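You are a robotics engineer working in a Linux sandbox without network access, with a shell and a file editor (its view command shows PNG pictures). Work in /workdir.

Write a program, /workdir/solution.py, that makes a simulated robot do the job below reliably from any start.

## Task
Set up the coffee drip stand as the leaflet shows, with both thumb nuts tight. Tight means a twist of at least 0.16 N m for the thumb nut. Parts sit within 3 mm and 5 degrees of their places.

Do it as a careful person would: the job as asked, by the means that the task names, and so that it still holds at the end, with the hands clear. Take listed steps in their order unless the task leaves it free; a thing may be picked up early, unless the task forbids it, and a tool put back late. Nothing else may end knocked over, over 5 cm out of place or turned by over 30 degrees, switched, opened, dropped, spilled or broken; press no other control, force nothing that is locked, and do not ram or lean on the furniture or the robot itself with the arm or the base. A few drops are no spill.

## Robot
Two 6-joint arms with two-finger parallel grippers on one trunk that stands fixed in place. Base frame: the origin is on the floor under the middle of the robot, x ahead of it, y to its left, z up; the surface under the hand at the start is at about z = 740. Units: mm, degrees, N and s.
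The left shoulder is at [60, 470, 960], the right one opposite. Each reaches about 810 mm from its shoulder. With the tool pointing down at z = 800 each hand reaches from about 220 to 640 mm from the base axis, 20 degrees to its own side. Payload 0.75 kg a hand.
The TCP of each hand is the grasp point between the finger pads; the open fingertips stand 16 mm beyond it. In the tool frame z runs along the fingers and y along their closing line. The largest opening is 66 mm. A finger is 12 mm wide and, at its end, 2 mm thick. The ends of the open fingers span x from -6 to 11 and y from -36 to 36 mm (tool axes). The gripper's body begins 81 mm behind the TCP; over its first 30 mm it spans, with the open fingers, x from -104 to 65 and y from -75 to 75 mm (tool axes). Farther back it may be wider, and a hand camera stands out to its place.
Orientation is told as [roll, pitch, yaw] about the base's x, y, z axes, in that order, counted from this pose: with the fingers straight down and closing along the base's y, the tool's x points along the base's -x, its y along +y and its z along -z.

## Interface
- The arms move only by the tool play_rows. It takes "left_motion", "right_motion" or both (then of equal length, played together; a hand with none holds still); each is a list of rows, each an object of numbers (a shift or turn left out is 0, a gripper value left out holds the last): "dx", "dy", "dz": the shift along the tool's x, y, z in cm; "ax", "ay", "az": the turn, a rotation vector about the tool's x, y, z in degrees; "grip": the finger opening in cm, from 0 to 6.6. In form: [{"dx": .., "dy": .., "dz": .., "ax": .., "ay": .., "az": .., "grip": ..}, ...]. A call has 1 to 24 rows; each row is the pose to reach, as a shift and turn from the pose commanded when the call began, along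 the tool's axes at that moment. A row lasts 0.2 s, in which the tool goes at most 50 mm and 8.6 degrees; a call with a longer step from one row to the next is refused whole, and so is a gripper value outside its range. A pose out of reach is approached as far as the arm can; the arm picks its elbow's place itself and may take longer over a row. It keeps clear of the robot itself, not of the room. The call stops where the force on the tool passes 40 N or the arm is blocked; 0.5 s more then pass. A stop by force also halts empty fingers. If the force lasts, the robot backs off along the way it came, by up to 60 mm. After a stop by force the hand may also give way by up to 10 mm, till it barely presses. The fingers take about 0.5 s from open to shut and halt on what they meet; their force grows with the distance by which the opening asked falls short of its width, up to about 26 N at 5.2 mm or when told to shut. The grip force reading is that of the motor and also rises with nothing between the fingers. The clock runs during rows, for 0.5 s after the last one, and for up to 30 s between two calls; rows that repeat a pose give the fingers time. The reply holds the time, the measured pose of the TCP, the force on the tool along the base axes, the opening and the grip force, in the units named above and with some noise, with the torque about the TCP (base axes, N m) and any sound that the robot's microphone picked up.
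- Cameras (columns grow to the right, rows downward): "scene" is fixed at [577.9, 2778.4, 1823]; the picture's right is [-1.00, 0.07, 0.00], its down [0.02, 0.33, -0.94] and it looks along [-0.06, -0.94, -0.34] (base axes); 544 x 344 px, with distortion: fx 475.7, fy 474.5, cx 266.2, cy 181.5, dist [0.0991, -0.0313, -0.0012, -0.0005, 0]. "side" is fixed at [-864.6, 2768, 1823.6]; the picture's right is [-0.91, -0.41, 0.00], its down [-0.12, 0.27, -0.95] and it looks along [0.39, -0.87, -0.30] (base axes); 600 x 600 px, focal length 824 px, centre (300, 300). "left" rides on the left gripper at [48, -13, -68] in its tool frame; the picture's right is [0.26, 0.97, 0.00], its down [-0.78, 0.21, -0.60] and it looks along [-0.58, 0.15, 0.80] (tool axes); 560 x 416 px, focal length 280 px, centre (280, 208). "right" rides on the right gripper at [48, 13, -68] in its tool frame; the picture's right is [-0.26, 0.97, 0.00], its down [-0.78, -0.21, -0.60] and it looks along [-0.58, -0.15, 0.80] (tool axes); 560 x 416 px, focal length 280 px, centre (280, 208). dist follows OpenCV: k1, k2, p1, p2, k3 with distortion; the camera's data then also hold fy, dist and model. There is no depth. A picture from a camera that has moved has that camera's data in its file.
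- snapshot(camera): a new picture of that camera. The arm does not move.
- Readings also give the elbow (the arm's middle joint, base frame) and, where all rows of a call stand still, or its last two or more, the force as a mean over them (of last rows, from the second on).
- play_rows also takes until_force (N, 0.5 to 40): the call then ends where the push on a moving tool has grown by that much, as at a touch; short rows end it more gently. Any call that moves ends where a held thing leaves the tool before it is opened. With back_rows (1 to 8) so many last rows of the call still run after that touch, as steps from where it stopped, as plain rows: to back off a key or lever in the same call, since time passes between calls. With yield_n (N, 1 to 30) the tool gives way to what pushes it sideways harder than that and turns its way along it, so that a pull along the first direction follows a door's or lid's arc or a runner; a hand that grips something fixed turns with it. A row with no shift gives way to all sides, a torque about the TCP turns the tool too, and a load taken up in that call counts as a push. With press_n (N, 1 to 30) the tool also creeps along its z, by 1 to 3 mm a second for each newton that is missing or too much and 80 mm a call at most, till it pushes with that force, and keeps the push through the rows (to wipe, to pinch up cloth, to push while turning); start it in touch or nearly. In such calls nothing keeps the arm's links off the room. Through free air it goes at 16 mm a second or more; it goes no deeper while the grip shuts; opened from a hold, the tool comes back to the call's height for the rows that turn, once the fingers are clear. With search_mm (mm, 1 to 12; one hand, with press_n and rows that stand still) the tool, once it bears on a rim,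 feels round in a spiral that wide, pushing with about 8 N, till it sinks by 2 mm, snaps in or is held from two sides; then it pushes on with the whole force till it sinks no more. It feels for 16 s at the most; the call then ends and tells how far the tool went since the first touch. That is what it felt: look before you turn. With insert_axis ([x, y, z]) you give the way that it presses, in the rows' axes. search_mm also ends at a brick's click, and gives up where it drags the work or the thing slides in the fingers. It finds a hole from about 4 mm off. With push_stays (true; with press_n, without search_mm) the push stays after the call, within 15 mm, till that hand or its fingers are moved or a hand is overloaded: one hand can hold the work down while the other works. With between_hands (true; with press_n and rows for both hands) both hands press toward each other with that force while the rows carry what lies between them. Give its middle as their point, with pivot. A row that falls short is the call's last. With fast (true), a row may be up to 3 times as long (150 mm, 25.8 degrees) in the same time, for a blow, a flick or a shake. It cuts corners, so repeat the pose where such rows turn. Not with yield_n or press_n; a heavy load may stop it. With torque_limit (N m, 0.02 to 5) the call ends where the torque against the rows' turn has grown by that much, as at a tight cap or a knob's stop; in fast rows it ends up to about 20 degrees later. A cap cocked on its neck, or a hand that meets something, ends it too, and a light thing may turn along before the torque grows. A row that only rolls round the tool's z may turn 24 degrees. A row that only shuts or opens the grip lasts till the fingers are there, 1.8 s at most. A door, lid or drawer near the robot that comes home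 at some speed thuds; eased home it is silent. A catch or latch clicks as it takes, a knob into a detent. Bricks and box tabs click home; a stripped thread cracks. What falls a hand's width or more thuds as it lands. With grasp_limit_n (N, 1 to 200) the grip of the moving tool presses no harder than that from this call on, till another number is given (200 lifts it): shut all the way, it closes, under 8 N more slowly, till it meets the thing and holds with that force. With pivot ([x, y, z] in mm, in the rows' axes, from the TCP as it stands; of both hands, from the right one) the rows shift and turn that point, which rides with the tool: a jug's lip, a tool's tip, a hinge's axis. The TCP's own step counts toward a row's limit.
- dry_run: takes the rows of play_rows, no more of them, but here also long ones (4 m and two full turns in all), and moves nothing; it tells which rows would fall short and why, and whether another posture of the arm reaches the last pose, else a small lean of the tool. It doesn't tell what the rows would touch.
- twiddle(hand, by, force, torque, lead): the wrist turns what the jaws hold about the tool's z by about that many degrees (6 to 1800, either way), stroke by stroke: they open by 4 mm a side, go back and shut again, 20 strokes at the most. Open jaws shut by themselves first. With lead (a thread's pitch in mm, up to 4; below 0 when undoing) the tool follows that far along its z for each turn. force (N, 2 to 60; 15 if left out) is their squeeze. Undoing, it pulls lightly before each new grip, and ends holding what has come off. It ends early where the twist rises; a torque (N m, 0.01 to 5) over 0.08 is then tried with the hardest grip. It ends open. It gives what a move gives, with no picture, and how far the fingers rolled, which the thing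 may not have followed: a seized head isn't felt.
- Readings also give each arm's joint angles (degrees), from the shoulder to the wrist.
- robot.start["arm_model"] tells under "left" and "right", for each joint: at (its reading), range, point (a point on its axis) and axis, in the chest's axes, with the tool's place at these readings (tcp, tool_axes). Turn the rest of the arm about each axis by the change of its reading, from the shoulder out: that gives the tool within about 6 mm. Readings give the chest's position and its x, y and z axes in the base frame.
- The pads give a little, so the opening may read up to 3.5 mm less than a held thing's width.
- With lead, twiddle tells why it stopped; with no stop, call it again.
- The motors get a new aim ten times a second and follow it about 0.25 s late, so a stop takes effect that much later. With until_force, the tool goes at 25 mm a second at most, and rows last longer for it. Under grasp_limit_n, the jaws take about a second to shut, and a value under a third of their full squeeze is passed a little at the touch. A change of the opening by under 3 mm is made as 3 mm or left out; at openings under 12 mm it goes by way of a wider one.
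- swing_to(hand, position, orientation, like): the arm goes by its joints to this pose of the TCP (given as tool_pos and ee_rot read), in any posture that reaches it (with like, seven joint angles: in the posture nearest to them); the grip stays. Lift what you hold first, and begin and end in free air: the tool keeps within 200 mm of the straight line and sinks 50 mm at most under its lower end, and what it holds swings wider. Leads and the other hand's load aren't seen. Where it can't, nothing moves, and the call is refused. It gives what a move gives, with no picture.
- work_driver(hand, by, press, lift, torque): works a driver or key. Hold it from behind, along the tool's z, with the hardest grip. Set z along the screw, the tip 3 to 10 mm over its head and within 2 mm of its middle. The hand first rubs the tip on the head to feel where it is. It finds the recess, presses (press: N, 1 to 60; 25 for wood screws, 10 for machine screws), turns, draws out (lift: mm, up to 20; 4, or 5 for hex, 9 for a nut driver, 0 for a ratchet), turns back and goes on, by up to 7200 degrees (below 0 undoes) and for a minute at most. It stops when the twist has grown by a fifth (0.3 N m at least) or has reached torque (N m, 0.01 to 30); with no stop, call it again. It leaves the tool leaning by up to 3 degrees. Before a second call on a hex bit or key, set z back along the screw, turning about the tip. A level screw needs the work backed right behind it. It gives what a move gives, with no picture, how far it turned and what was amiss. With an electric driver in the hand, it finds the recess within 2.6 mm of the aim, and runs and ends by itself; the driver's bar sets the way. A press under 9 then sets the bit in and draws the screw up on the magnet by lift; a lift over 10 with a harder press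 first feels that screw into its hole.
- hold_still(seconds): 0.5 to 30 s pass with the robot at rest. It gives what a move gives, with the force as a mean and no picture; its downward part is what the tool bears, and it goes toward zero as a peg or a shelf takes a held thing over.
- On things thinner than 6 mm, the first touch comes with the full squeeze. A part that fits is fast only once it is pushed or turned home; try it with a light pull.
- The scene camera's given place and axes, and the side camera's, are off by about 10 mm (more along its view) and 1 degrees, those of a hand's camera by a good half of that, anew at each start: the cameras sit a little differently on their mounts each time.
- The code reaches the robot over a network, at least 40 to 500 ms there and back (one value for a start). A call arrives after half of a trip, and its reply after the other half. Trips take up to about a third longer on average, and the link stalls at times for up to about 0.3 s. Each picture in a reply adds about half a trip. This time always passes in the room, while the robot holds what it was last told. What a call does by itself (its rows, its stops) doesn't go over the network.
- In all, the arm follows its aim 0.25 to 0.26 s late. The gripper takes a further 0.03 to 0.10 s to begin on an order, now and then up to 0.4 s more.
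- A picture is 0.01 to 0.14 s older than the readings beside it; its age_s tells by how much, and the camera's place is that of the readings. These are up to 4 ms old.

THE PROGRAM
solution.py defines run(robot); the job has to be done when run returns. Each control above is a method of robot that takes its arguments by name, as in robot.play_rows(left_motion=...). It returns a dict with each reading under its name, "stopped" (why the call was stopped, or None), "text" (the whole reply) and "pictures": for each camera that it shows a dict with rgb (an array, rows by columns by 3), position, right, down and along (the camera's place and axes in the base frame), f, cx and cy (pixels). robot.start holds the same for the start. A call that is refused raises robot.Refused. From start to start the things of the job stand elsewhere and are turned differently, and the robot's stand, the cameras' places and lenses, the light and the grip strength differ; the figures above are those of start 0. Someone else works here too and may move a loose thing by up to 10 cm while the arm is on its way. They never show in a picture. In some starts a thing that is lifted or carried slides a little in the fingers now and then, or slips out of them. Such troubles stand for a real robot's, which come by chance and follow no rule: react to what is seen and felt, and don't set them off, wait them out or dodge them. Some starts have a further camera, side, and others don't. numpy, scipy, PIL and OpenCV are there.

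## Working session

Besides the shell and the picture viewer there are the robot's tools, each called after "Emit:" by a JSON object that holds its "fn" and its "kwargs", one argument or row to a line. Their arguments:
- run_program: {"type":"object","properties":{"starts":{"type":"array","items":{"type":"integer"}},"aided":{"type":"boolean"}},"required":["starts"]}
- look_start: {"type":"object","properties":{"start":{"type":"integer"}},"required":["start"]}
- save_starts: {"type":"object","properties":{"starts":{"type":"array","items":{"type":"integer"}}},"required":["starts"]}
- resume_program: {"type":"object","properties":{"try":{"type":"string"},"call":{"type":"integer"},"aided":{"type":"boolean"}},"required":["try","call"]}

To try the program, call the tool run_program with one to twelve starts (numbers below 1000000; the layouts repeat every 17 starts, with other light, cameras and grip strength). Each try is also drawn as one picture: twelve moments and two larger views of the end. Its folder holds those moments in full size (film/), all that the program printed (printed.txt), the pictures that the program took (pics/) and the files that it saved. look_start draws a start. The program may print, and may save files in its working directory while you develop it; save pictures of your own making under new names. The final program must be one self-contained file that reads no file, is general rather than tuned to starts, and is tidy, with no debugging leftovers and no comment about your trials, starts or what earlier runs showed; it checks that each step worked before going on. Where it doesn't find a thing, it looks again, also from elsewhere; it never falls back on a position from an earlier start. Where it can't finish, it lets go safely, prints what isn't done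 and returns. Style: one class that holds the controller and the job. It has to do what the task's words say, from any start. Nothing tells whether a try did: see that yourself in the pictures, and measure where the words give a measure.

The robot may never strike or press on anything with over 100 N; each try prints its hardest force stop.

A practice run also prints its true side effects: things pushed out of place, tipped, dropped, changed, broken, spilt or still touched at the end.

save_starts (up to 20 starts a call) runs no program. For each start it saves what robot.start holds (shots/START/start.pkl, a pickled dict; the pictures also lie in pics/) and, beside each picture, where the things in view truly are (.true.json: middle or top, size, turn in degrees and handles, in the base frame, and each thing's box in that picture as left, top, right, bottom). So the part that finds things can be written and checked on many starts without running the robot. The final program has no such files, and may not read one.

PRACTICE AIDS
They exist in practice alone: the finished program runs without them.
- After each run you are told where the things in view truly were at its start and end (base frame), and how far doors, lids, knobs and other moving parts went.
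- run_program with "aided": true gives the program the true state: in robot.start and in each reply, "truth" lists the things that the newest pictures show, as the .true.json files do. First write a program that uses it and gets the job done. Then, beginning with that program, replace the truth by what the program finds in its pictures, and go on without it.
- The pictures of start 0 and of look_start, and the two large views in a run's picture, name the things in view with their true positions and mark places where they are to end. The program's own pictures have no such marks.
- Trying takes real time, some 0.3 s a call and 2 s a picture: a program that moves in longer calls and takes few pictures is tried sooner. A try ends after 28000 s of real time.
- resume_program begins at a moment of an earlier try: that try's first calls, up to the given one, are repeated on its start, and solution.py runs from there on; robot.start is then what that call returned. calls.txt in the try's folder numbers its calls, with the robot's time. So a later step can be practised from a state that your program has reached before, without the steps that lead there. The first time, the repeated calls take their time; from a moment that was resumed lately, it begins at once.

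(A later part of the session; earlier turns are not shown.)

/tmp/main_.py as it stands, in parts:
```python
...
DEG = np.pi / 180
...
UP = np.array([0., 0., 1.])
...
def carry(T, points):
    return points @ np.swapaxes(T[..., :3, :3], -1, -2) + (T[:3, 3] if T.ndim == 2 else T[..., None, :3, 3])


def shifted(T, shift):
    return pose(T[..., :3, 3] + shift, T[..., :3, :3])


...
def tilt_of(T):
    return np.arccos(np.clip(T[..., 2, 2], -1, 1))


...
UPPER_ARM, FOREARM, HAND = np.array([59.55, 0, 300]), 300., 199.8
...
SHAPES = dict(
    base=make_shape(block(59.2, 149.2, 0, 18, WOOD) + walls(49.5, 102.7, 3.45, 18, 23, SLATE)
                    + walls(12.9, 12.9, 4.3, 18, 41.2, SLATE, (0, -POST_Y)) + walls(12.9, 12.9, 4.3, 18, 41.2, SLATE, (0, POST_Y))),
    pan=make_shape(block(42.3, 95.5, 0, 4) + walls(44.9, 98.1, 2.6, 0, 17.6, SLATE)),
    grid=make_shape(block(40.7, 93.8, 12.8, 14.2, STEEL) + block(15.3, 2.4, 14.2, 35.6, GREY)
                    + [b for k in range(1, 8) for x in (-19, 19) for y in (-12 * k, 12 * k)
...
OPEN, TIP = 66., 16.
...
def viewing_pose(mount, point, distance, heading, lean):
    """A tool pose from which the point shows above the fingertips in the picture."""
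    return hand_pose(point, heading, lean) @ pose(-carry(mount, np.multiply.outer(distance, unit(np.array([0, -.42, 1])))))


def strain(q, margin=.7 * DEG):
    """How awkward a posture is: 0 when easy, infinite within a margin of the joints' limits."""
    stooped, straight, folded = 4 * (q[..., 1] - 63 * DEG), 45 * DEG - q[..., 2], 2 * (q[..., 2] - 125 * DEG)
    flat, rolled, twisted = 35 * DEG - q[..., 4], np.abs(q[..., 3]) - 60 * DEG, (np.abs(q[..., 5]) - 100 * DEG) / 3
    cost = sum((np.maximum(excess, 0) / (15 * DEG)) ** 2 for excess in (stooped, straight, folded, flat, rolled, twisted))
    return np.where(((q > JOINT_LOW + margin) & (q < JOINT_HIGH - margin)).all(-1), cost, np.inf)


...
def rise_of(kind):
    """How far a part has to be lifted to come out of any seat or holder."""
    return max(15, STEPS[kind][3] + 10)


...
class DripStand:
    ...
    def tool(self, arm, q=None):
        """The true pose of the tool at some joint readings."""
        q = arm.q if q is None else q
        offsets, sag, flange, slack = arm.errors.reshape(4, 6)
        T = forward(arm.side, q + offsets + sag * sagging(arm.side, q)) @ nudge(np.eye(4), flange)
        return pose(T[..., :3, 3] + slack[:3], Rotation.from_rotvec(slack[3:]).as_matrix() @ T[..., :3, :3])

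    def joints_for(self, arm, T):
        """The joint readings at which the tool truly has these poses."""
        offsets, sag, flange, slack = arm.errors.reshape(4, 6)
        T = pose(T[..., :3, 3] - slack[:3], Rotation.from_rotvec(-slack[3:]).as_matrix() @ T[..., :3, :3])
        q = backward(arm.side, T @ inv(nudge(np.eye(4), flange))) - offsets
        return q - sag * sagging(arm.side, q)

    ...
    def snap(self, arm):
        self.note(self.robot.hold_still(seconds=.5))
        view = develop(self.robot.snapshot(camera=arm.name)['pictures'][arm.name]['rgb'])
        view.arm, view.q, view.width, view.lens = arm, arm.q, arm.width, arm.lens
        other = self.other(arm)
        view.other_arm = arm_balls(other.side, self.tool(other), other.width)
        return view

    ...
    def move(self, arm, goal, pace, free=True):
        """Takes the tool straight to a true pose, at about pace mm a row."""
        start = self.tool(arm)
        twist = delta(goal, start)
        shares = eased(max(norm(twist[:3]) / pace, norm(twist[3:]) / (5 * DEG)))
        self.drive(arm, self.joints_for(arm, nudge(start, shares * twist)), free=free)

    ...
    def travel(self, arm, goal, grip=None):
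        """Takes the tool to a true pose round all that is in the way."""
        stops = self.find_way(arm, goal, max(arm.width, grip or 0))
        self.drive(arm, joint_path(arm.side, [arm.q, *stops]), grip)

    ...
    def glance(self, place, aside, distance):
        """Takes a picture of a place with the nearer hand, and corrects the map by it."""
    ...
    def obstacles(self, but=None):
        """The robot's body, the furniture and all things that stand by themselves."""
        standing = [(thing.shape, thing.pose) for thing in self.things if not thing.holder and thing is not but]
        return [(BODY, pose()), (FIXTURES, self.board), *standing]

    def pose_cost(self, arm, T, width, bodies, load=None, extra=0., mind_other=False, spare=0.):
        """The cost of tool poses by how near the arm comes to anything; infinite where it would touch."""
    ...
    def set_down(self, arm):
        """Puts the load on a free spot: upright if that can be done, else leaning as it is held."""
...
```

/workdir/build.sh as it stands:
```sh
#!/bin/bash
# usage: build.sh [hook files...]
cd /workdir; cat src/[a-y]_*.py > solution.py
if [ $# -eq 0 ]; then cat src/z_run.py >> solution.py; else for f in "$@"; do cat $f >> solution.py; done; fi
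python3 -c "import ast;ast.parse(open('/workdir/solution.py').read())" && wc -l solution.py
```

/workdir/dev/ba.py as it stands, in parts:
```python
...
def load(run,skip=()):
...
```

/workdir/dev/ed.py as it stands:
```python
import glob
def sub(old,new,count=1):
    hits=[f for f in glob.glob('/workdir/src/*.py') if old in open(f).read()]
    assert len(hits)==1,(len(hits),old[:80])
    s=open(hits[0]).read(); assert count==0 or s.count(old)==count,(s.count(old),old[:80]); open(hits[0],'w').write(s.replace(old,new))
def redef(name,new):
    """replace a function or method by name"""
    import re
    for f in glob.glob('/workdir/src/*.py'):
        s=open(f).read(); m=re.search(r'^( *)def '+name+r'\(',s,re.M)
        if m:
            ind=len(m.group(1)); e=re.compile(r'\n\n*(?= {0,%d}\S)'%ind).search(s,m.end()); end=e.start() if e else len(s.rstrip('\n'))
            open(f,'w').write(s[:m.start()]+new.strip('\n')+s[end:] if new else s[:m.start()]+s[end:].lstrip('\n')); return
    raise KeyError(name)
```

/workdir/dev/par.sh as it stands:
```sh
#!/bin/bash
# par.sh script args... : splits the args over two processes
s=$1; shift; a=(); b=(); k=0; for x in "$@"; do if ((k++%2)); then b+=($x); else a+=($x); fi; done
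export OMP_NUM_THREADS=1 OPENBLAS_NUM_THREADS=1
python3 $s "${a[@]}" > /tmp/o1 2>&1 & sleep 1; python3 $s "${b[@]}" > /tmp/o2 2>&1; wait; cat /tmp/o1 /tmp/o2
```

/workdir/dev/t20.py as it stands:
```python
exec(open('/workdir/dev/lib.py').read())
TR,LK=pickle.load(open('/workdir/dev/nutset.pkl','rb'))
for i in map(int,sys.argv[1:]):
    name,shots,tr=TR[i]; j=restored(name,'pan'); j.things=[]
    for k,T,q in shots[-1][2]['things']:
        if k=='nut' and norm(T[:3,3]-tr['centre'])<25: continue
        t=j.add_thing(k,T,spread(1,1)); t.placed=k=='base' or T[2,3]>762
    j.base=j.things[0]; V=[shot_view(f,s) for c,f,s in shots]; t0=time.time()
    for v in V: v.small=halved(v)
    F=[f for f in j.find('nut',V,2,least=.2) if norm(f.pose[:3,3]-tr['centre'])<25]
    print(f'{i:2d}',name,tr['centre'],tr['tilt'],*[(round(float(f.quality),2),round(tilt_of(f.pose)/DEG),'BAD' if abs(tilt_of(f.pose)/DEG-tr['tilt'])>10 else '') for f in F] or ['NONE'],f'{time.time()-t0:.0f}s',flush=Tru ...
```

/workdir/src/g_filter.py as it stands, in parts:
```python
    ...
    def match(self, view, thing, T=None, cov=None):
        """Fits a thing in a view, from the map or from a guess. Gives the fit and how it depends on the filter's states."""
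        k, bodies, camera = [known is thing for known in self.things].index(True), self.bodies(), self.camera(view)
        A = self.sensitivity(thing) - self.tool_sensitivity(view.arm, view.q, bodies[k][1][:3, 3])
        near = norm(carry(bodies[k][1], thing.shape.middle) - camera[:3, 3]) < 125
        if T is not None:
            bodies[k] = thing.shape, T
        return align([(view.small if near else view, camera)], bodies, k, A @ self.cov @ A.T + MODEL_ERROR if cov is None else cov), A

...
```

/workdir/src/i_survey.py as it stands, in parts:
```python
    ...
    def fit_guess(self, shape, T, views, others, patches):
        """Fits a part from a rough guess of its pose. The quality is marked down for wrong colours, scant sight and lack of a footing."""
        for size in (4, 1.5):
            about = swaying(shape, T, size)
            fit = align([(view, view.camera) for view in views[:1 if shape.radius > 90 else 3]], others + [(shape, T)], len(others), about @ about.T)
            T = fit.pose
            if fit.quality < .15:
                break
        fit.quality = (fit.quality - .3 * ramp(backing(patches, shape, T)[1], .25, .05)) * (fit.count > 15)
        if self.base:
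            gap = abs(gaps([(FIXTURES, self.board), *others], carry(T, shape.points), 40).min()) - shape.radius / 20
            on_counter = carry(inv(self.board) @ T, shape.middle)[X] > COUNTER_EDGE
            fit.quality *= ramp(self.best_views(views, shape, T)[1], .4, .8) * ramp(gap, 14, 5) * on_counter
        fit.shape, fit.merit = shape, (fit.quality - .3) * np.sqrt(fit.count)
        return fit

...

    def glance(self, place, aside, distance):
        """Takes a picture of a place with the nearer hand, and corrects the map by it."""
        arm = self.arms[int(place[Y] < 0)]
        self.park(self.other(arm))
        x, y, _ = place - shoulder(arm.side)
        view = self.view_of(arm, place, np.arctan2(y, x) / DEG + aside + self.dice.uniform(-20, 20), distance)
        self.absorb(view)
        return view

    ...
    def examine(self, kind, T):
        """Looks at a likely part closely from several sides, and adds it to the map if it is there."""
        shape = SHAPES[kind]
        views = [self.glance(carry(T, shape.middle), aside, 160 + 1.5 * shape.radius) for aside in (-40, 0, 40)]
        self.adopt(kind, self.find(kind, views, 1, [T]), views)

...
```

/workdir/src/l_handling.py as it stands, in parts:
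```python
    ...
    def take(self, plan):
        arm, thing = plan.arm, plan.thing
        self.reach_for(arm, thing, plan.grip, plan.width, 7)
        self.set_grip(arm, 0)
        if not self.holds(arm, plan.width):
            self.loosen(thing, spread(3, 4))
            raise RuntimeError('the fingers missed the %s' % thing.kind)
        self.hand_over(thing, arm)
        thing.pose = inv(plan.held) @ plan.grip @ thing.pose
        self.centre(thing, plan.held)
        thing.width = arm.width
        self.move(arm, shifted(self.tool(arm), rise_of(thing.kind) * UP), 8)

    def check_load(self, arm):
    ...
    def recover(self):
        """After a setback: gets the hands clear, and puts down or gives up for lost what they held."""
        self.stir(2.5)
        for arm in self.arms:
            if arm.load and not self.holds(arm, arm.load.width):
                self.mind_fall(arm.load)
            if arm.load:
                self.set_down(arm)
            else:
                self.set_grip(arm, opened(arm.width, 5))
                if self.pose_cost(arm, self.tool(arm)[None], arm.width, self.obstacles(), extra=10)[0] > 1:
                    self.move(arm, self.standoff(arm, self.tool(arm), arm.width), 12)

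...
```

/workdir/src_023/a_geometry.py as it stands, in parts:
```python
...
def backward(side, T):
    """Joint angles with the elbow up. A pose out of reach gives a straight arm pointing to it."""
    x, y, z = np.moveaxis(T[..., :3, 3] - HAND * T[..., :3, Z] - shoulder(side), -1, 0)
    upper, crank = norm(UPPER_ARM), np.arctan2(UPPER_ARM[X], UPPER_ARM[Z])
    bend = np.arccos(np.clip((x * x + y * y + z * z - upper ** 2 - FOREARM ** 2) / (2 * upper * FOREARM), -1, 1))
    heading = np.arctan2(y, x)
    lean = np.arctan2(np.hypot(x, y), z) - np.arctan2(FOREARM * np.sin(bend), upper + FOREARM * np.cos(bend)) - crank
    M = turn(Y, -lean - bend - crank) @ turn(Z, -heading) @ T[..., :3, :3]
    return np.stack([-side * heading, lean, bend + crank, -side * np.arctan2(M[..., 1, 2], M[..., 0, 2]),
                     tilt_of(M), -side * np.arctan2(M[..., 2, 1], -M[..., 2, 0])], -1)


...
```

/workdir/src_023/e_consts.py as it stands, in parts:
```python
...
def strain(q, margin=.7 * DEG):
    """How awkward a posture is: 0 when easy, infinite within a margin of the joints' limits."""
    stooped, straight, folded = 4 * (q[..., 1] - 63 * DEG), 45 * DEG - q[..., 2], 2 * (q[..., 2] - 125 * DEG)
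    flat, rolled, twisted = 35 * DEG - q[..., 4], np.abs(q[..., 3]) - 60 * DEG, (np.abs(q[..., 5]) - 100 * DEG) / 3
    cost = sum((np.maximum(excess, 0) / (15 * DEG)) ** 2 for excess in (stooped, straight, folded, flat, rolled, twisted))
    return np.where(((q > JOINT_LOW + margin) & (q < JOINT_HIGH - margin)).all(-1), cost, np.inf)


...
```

```bash
cd /workdir && cp -r src src_024 && python3 - <<'E'
exec(open('dev/ed.py').read())
sub('''    """Joint angles with the elbow up. A pose out of reach gives a straight arm pointing to it."""''','''    """Joint angles with the elbow up. For a pose out of reach the arm points to it, a little straighter than it can be."""''')
sub("(2 * upper * FOREARM), -1, 1))","(2 * upper * FOREARM), -1, np.cos(5 * DEG)))")
sub('''    stooped, straight, folded = 4 * (q[..., 1] - 63 * DEG), 45 * DEG - q[..., 2], 2 * (q[..., 2] - 125 * DEG)
''','''    stooped, folded = 4 * (q[..., 1] - 63 * DEG), 2 * (q[..., 2] - 125 * DEG)
    straight = np.maximum(45 * DEG - q[..., 2], 4 * (34 * DEG - q[..., 2]))
''')
sub('''        self.move(arm, shifted(self.tool(arm), rise_of(thing.kind) * UP), 8)
''','''        self.lift(arm)

    def lift(self, arm):
        self.move(arm, shifted(self.tool(arm), rise_of(arm.load.kind) * UP), 8)
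''')
sub('''            if arm.load:
                self.set_down(arm)
''','''            if arm.load:
                self.lift(arm)
                self.set_down(arm)
''')
sub("fit.shape, fit.merit = shape, (fit.quality - .3) * np.sqrt(fit.count)","fit.shape, fit.merit = shape, (fit.quality - .3 - .05 * (tilt_of(T) > 150 * DEG)) * np.sqrt(fit.count)")
sub("camera[:3, 3]) < 125\n","camera[:3, 3]) < (200 if thing.kind == 'nut' and not thing.holder else 125)\n")
redef('view_of','''
    def view_of(self, arm, point, heading, distance=340, slant=0):
        """Takes a picture of a point from above, as nearly along a heading, from a distance and at a slant as there is room for."""
        lean, aside, farther = np.reshape(np.meshgrid(range(-5, 60, 5), range(-60, 61, 20), (0, 40, 80, 130)), (3, -1))
        T = viewing_pose(arm.mount, np.array(point, float), distance + farther, (heading + aside) * DEG, lean * DEG)
        cost = strain(self.joints_for(arm, T)) + self.pose_cost(arm, T, OPEN, self.obstacles(), extra=20)
        if np.isfinite(cost.min()):
            self.travel(arm, T[(cost + ((lean - slant) / 20) ** 2 + (aside / 10) ** 2 + farther / 15).argmin()], OPEN)
        return self.snap(arm)
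''')
sub("def glance(self, place, aside, distance):","def glance(self, place, aside, distance, slant=0):")
sub("self.dice.uniform(-20, 20), distance)","self.dice.uniform(-20, 20), distance, slant)")
sub('''        """Looks at a likely part closely from several sides, and adds it to the map if it is there."""
        shape = SHAPES[kind]
        views = [self.glance(carry(T, shape.middle), aside, 160 + 1.5 * shape.radius) for aside in (-40, 0, 40)]
''','''        """Looks at a likely part closely from several sides, a small one also aslant, and adds it to the map if it is there."""
        shape = SHAPES[kind]
        views = [self.glance(carry(T, shape.middle), aside, 160 + 1.5 * shape.radius, 12 * abs(aside) / shape.radius) for aside in (-40, 0, 40)]
''')
E
time bash dev/par.sh dev/t20.py $(seq 0 51) | sort -n | grep -E 'BAD|NONE'; time bash dev/par.sh dev/t6.py $(seq 17 33) 40 57 74 91 108 125 142 | sort -n
```

```text
50 024_start159 [524.0, 194.0, 755.0] 0 (0.72, 15, 'BAD') 2s
17 15s panL0/0 gridR0/22 beakL0/22 beakL0/0 postL3/52 postL0/0 bridL0/22 nutL3/45 nutL0/-22 [l150/0] [r150/0] cupR1/38 cupR0/15 discR5/38 discR0/15 lidL0/-22 lidR0/15 brusR2/30
18 27s aside nut 1 panL1/22 gridR6/15> gridL1/45 beakL1/38 beakL0/22 postL5/8> postR0/22 postL0/15 bridL6/38 nutL0/-22 nutR0/22 [l120/30] [r120/38] cupR2/52 cupR1/30 discR6/0> discR3/38 discL2/30 lidL5/-38 lidR2/30 brusR6/60
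19 14s panL5/8> panR0/15 gridR1/30 beakL3/52 beakL1/30 postL5/8> postR1/22 postL0/22 bridR2/38 nutR3/45 nutL1/22 [l105/30] [r120/22] cupR1/45 cupR0/22 discR4/45 discR4/30 lidL2/38 lidR2/22 brusR3/38
20 15s panL1/15 gridR1/22 beakL0/22 beakL0/8 postL3/52 postL0/0 bridL0/22 nutL3/45 nutL0/-8 [l150/0] [r150/0] cupR1/38 cupR0/15 discR4/38 discR0/15 lidR1/-22 lidL0/-22 brusR2/30
21 22s panL5/30> panR0/0 gridR0/8 beakR2/45 beakL1/30 postL4/8> postL0/22 postR0/8 bridR0/15 nutL26/90> nutR2/52 nutL0/22 [r150/0] [l120/38] cupR1/30 cupR0/8 discR2/30 discR0/8 lidL2/38 lidR0/8 brusR0/15
22 15s panL1/22 gridR4/22~ beakL2/45 beakL0/22 postL4/-8> postL0/8 postR0/8 bridR1/22 nutR2/38 nutL0/-22 [l135/30] [r150/8] cupR1/30 cupR0/15 discR4/38 discR0/15 lidL2/30 lidR0/15 brusR1/30
23 33s panL12/15~> panR2/38 gridR8/45~ beakL11/0> beakR7/52 beakL1/45 postL5/22> postL1/38 postR1/30 discR18/0> bridR14/52 nutL4/8> nutL1/30 nutR0/22 [r120/38] [l90/45] cupR2/52 cupR1/38 discR6/52 discR5/38 lidL3/45 lidR2/38 brusR6/60
24 15s panL2/15 gridR0/22 beakL1/45 beakL0/22 postL4/-8> postL0/8 postR0/8 bridR1/30 nutR2/38 nutL0/15 [l135/30] [r150/8] cupR1/30 cupR0/15 discR4/38 discR0/15 lidL2/30 lidR0/15 brusR1/30
25 23s panL1/-22 gridR0/22 beakL2/45 beakL1/-22 postL4/-8> postR0/8 postL0/8 bridR1/22 nutL4/-8> nutL0/15 nutR0/8 [l135/30] [r150/8] cupR1/30 cupR0/15 discR4/38 discR0/15 lidL2/30 lidR1/15 brusR1/30
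26 23s panL6/22~ gridR0/22 beakL1/45 beakL0/22 postL4/-8> postL0/8 postR0/0 bridR1/30 nutL4/-8> nutL0/15 nutR0/8 [l135/30] [r150/8] cupR1/30 cupR0/15 discR4/38 discR1/15 lidL2/30 lidR0/15 brusR1/30
27 15s panL2/15 gridR0/22 beakL2/45 beakL0/22 postL4/-8> postL0/8 postR0/8 bridR1/30 nutL3/45 nutR1/30 [l135/30] [r150/8] cupR1/30 cupR0/15 discR4/38 discR1/15 lidL2/30 lidR0/15 brusR1/30
28 19s aside nut 1 panL5/15> panR0/0 gridR4/22~ beakL1/45 beakR1/38 postL4/8> postL1/38 postR0/8 bridR0/8 nutR1/30 nutR0/8 [r150/0] [r90/38] cupR0/-15 cupR0/15 discR2/-22 discR0/15 lidL3/45 lidR0/8 brusR0/8
29 20s aside nut 9 panL2/30 gridR5/52 beakL1/38 beakL0/22 postL5/-8> postR1/30 postL0/15 bridL5/38 nutL5/60 nutL0/15 [l120/30] [r120/38] cupR5/52 cupR1/30 discL4/45 discR3/38 lidR2/30 lidL1/30 brusR6/60
30 15s panL1/22 gridR0/22 beakL2/45 beakL1/22 postL4/-8> postL0/8 postR0/8 bridR1/30 nutR2/38 nutL0/15 [l135/30] [r150/8] cupR1/30 cupR0/15 discR3/38 discR0/15 lidL2/30 lidR0/15 brusR1/30
31 14s panL1/-22 gridR1/15 beakL2/45 beakL0/22 postL4/-8> postL0/8 postR0/8 bridR1/30 nutR2/38 nutL0/15 [l135/30] [r150/8] cupR1/30 cupR0/15 discR3/38 discR0/15 lidL2/30 lidR0/15 brusR1/30
32 15s panL5/45 gridR0/22 beakL2/45 beakL0/22 postL4/-8> postL0/8 postR0/8 bridR1/30 nutL6/68 nutL0/15 [l135/30] [r150/8] cupR1/30 cupR0/15 discR4/38 discR0/15 lidL2/30 lidR0/15 brusR1/30
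33 20s panL3/15 gridR6/22> gridL1/45 beakL1/38 beakL0/22 postL5/-8> postR1/30 postL0/15 bridL5/38 nutL6/60 nutL0/15 [l120/30] [r120/38] cupR2/52 cupR1/30 discR3/38 !!discno disc  lidR2/38 lidL2/30 brusR6/60
40 28s panL12/15~> panR2/38 gridR7/45~ beakL9/0> beakR5/52 beakL1/45 postL5/22> postL1/38 postR1/30 discR20/0> bridR16/45 nutL4/8> nutL1/30 nutR0/22 [r120/38] [l90/45] cupR2/52 cupR1/38 discR6/52 discR5/38 lidL3/45 lidR2/38 brusR5/60
57 28s panL12/15~> panR2/38 gridR8/45~ beakL9/0> beakR5/52 beakL1/45 postL5/22> postL1/38 postR1/30 discR18/0> bridR14/52 nutL4/8> nutL1/30 nutR0/22 [r120/38] [l90/45] cupR2/52 cupR1/38 discR6/52 discR5/38 lidL3/45 lidR2/38 brusR6/60
74 34s panL12/15~> panR2/38 gridR8/45~ beakL11/0> beakR7/52 beakL1/45 postL5/22> postL1/38 postR1/30 discR18/0> bridR14/52 nutL4/8> nutL1/30 nutR0/22 [r120/38] [l90/45] cupR2/52 cupR1/38 discR6/52 discR5/38 lidL3/45 lidR2/38 brusR5/60
91 35s panL12/15~> panR2/38 gridR8/45~ beakL11/0> beakR7/52 beakL1/45 postL5/22> postL1/38 postR1/30 discR20/0> bridR15/52 nutL4/8> nutL1/30 nutR0/22 [r120/38] [l90/45] cupR2/52 cupR1/38 discR6/52 discR5/38 lidL3/45 lidR2/38 brusR5/60
108 28s panL12/15~> panR2/38 gridR8/45~ beakL9/0> beakR5/52 beakL1/45 postL5/22> postL1/38 postR1/30 discR17/0> bridR13/52 nutL4/8> nutL1/30 nutR0/22 [r120/38] [l90/45] cupR2/52 cupR1/38 discR6/52 discR5/38 lidL3/45 lidR2/38 brusR6/60
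125 35s panL12/15~> panR2/38 gridR8/45~ beakL10/0> beakR6/60 beakL1/45 postL5/22> postL1/38 postR1/30 discR20/0> bridR15/52 nutL4/8> nutL1/30 nutR0/22 [r120/38] [l90/45] cupR2/52 cupR1/38 discR6/52 discR4/38 lidL3/45 lidR2/38 brusR6/60
142 28s panL12/15~> panR2/38 gridR8/45~ beakL9/0> beakR5/52 beakL1/45 postL5/22> postL1/38 postR1/30 discR21/0> bridR17/45 nutL4/8> nutL1/30 nutR0/22 [r120/38] [l90/45] cupR2/52 cupR1/38 discR6/52 discR5/38 lidL3/45 lidR2/38 brusR6/60
real	1m19.710s
user	2m34.246s
sys	0m1.122s

real	4m33.800s
user	8m45.962s
sys	0m7.293s
```

```bash
cd /workdir; cat dev/nuts.py; ls runs/024_start119; cat runs/024_start119/printed.txt | head -50
```

```text
"""nuts.py run : true turn of each nut on its post, from release to the end"""
import pickle,glob,sys,numpy as np
for run in sorted(glob.glob(f'/workdir/runs/{sys.argv[1]}*')):
    R=pickle.load(open(run+'/trace.pkl','rb'))['raw']; H={}; P={}
    for c,(n,kw,rep) in enumerate(R,1):
        for t in (rep.get('truth') or []) if n=='snapshot' else []:
            p=t.get('centre')
            if 'post' in t['name'] and 840<p[2]<846: P[int(round(p[1]/60))]=t['yaw']
            if 'nut' in t['name'] and 910<p[2]<925:
                k=min(H,key=lambda y:abs(y-p[1]),default=None); k=k if k is not None and abs(k-p[1])<50 else p[1]
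                e=(int(p[2]),int(t['yaw']),P.get(int(round(p[1]/60))))
                if not H.get(k) or H[k][-1]!=e: H.setdefault(k,[]).append(e)
    out=[]
    for k,v in H.items():
        a=[e for e in v if e[0]>919]; b=[e for e in v if e[0]<=919]
        if a and b: out.append(f'y{k:.0f} {a[-1]}->{b[-1]} turn {(a[-1][1]-b[-1][1]-((a[-1][2] or 0)-(b[-1][2] or 0)))%360:.0f}')
    print(run[-2:],*out,sep=' | ')
before_beaker.pkl
before_bridge.pkl
before_brush.pkl
before_cup.pkl
before_disc.pkl
before_end.pkl
before_grid.pkl
before_lid.pkl
before_nut.pkl
before_pan.pkl
before_post.pkl
calls.txt
film
film.png
log.txt
pics
printed.txt
solution.py
trace.pkl
842 calls 1824s; 137:the beaker is not where it was
```

```bash
cd /workdir && grep -E 'STROKE|STOP' runs/024_start119/log.txt | cut -c1-110; awk '$1>=195 && $1<=245' runs/024_start125/log.txt | cut -c1-190
```

```text
 398   807   STROKE 150.0 (False,) [ 0.6 -0.4  6. ]
 402   820   STROKE 150.0 (False,) [ 0.6 -0.4  5.5]
 406   833   STROKE 150.0 (False,) [ 0.6 -0.4  5.1]
 412   849   STROKE 150.0 (False,) [ 0.6 -0.4  4.7]
 417   864   STROKE 150.0 (False,) [ 0.6 -0.4  4.3]
 421   876   STROKE 150.0 (False,) [ 0.6 -0.4  3.9]
 425   889   STROKE 150.0 (False,) [ 0.6 -0.4  3.5]
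 429   902   STROKE 150.0 (False,) [ 0.6 -0.4  3. ]
 433   915   STROKE 150.0 (False,) [ 0.6 -0.4  2.6]
 437   928   STROKE 150.0 (False,) [ 0.6 -0.4  2.2]
 441   942   STROKE 150.0 (False,) [ 0.6 -0.4  1.8]
 445   954   STROKE 150.0 (False,) [ 0.6 -0.4  1.4]
 449   968   STROKE 150.0 (False,) [ 0.6 -0.4  1. ]
 453   981   STROKE 150.0 (False,) [ 0.6 -0.4  0.6]
 457   994   STROKE 150.0 (False,) [ 0.6 -0.4  0.1]
 459   999   STOP stopped in row 8 (right hand): the torque grew by the amount asked; the commanded pose is no
 462  1004   STROKE 52.0 (True,) [ 0.6 -0.4  0. ]
 465  1009   STOP stopped in row 3 (right hand): the torque grew by the amount asked; the commanded pose is no
 468  1013   STROKE 15.0 (True,) [ 0.6 -0.4  0. ]
 474  1026   STROKE 59.0 (False,) [ 0.6 -0.4  0. ]
 476  1029   STOP stopped in row 6 (right hand): the torque grew by the amount asked; the commanded pose is no
 479  1034   STROKE 27.0 (True,) [ 0.6 -0.4  0. ]
 500  1080   STROKE 150.0 (False,) [-0.3  0.1  6.2]
 506  1096   STROKE 150.0 (False,) [-0.3  0.1  5.8]
 510  1109   STROKE 150.0 (False,) [-0.3  0.1  5.4]
 514  1122   STROKE 150.0 (False,) [-0.3  0.1  5. ]
 518  1135   STROKE 150.0 (False,) [-0.3  0.1  4.6]
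 522  1148   STROKE 150.0 (False,) [-0.3  0.1  4.2]
 526  1162   STROKE 150.0 (False,) [-0.3  0.1  3.7]
 530  1175   STROKE 150.0 (False,) [-0.3  0.1  3.3]
 534  1189   STROKE 150.0 (False,) [-0.3  0.1  2.9]
 538  1202   STROKE 150.0 (False,) [-0.3  0.1  2.5]
 542  1215   STROKE 150.0 (False,) [-0.3  0.1  2.1]
 546  1228   STROKE 150.0 (False,) [-0.3  0.1  1.7]
 550  1242   STROKE 150.0 (False,) [-0.3  0.1  1.2]
 554  1255   STROKE 150.0 (False,) [-0.3  0.1  0.8]
 558  1268   STROKE 149.0 (False,) [-0.3  0.1  0.4]
 560  1271   STOP stopped in row 3 (left hand): the torque grew by the amount asked; the commanded pose is now
 563  1276   STROKE 15.0 (True,) [-0.3  0.1  0.4]
 566  1281   STOP stopped in row 3 (left hand): the torque grew by the amount asked; the commanded pose is now
 569  1285   STROKE 16.0 (True,) [-0.3  0.1  0.3]
 571  1288   STOP stopped in row 4 (left hand): the torque grew by the amount asked; the commanded pose is now
 574  1293   STROKE 22.0 (True,) [-0.3  0.1  0.3]
 195   408   grip 14 -> 13.4 f0.0 moved [-1.2 -1.2 -3.8]
 198   411   look r base:0.69 pan:0.29 ?grid:0.77 
 200   413   look l base:0.68 pan:0.61 ?grid:0.64 
 201   418   vantage 1.68->0.39 cpu 2.1 [ 588.7 -108.2  869.7]
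 204   426   look r base:0.71 pan:0.80 ?grid:0.74 
 205   431   vantage 1.68->0.38 cpu 2.1 [600.   46.6 857.3]
 208   440   look l base:0.60 pan:0.16 ?grid:0.68 
 209   446   vantage 1.69->0.39 cpu 2.1 [586.1 -70.8 885.8]
 212   454   look r base:0.85 pan:0.79 ?grid:0.75 
 212   454   end off [2.  1.9 3.4] tilt 0.3
 212   454 SETBACK RuntimeError('the grid sits askew')
 213   455   grip 66 -> 66.0 f0.1 moved [-0.   0.1  0. ]
 214   456   grip 66 -> 66.0 f0.0 moved [-0.1  0.1 -0. ]
 214   456   plan cpu 0.1
 214   456 TAKE grid right  cost 5.9 at [610.  -30.7 773.4] tilt 0 grip [-9.5  0.  28.1] rel 52 lean 53 heading -0
 217   463   look r base:0.73 ?grid:0.76 
 219   467   settle 2 [-0.1  2.1 -0.4]
 221   468   look r base:0.52 ?grid:0.73 
 225   474   settle 4 [-1.3 -0.6 -3.6]
 226   475   grip 0 -> 5.5 f21.5 moved [ 0.2 -1.1  0.9]
 227   477 PUT grid right [607.7 -32.8 770. ] 
 229   478   look r pan:0.19 *grid:0.65 | hand grid [-0.9 -2.  -0.2  0.3 -1.3  0.1] | off [ 0.3 -0.8 25.2] tilt 0.8 sd 0.96
 229   478   settle 0 [-0.1 -0.6 -3.7]
 231   480   look r pan:0.19 *grid:0.65 | hand grid [-0.9 -2.  -0.2  0.3 -1.3  0.1] | off [ 0.7 -0.6 25.8] tilt 0.9 sd 0.94
 231   480   vantage 0.94->0.48 cpu 1.8 [579.7  94.7 918.8]
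 234   488   look l base:0.65 pan:0.33 *grid:0.59 | hand grid [-0.8 -2.  -0.2  0.3 -1.2  0. ] | off [ 1.2 -0.3 27.8] tilt 1.0 sd 0.55
 234   488   vantage 0.55->0.43 cpu 1.3 [592.3  89.2 891.6]
 237   494   look l base:0.74 pan:0.46 *grid:0.56 | hand grid [-0.8 -2.  -0.2  0.3 -1.2  0. ] | off [ 1.3 -0.2 28.4] tilt 1.0 sd 0.45
 241   500   settle 4 [-0.8 -0.7 -2.6]
 242   502   rub 0 [-0.8 -1.2 -0.4  0.1  0.1 -0.2] F [7.4, 8.6, -3.9] | off [-0.9 -1.2  5.1] tilt 0.1 sd 0.45
 243   504   rub 0 [ 0.8  0.3  5.2  0.3 -0.2 -0.2] F [3.5, 4.5, -1.7] | off [0.9 0.4 2.7] tilt 0.3 sd 0.45
 245   511   rub 1.5 [ 0.2  0.9  2.9  0.5 -0.1 -0.1] F [3.6, 4.0, -2.4] | off [0.2 1.2 0.5] tilt 0.5 sd 0.51
```

```bash
cd /workdir
./build.sh dev/trace.py dev/drops.py
```

```text
2084 solution.py
```

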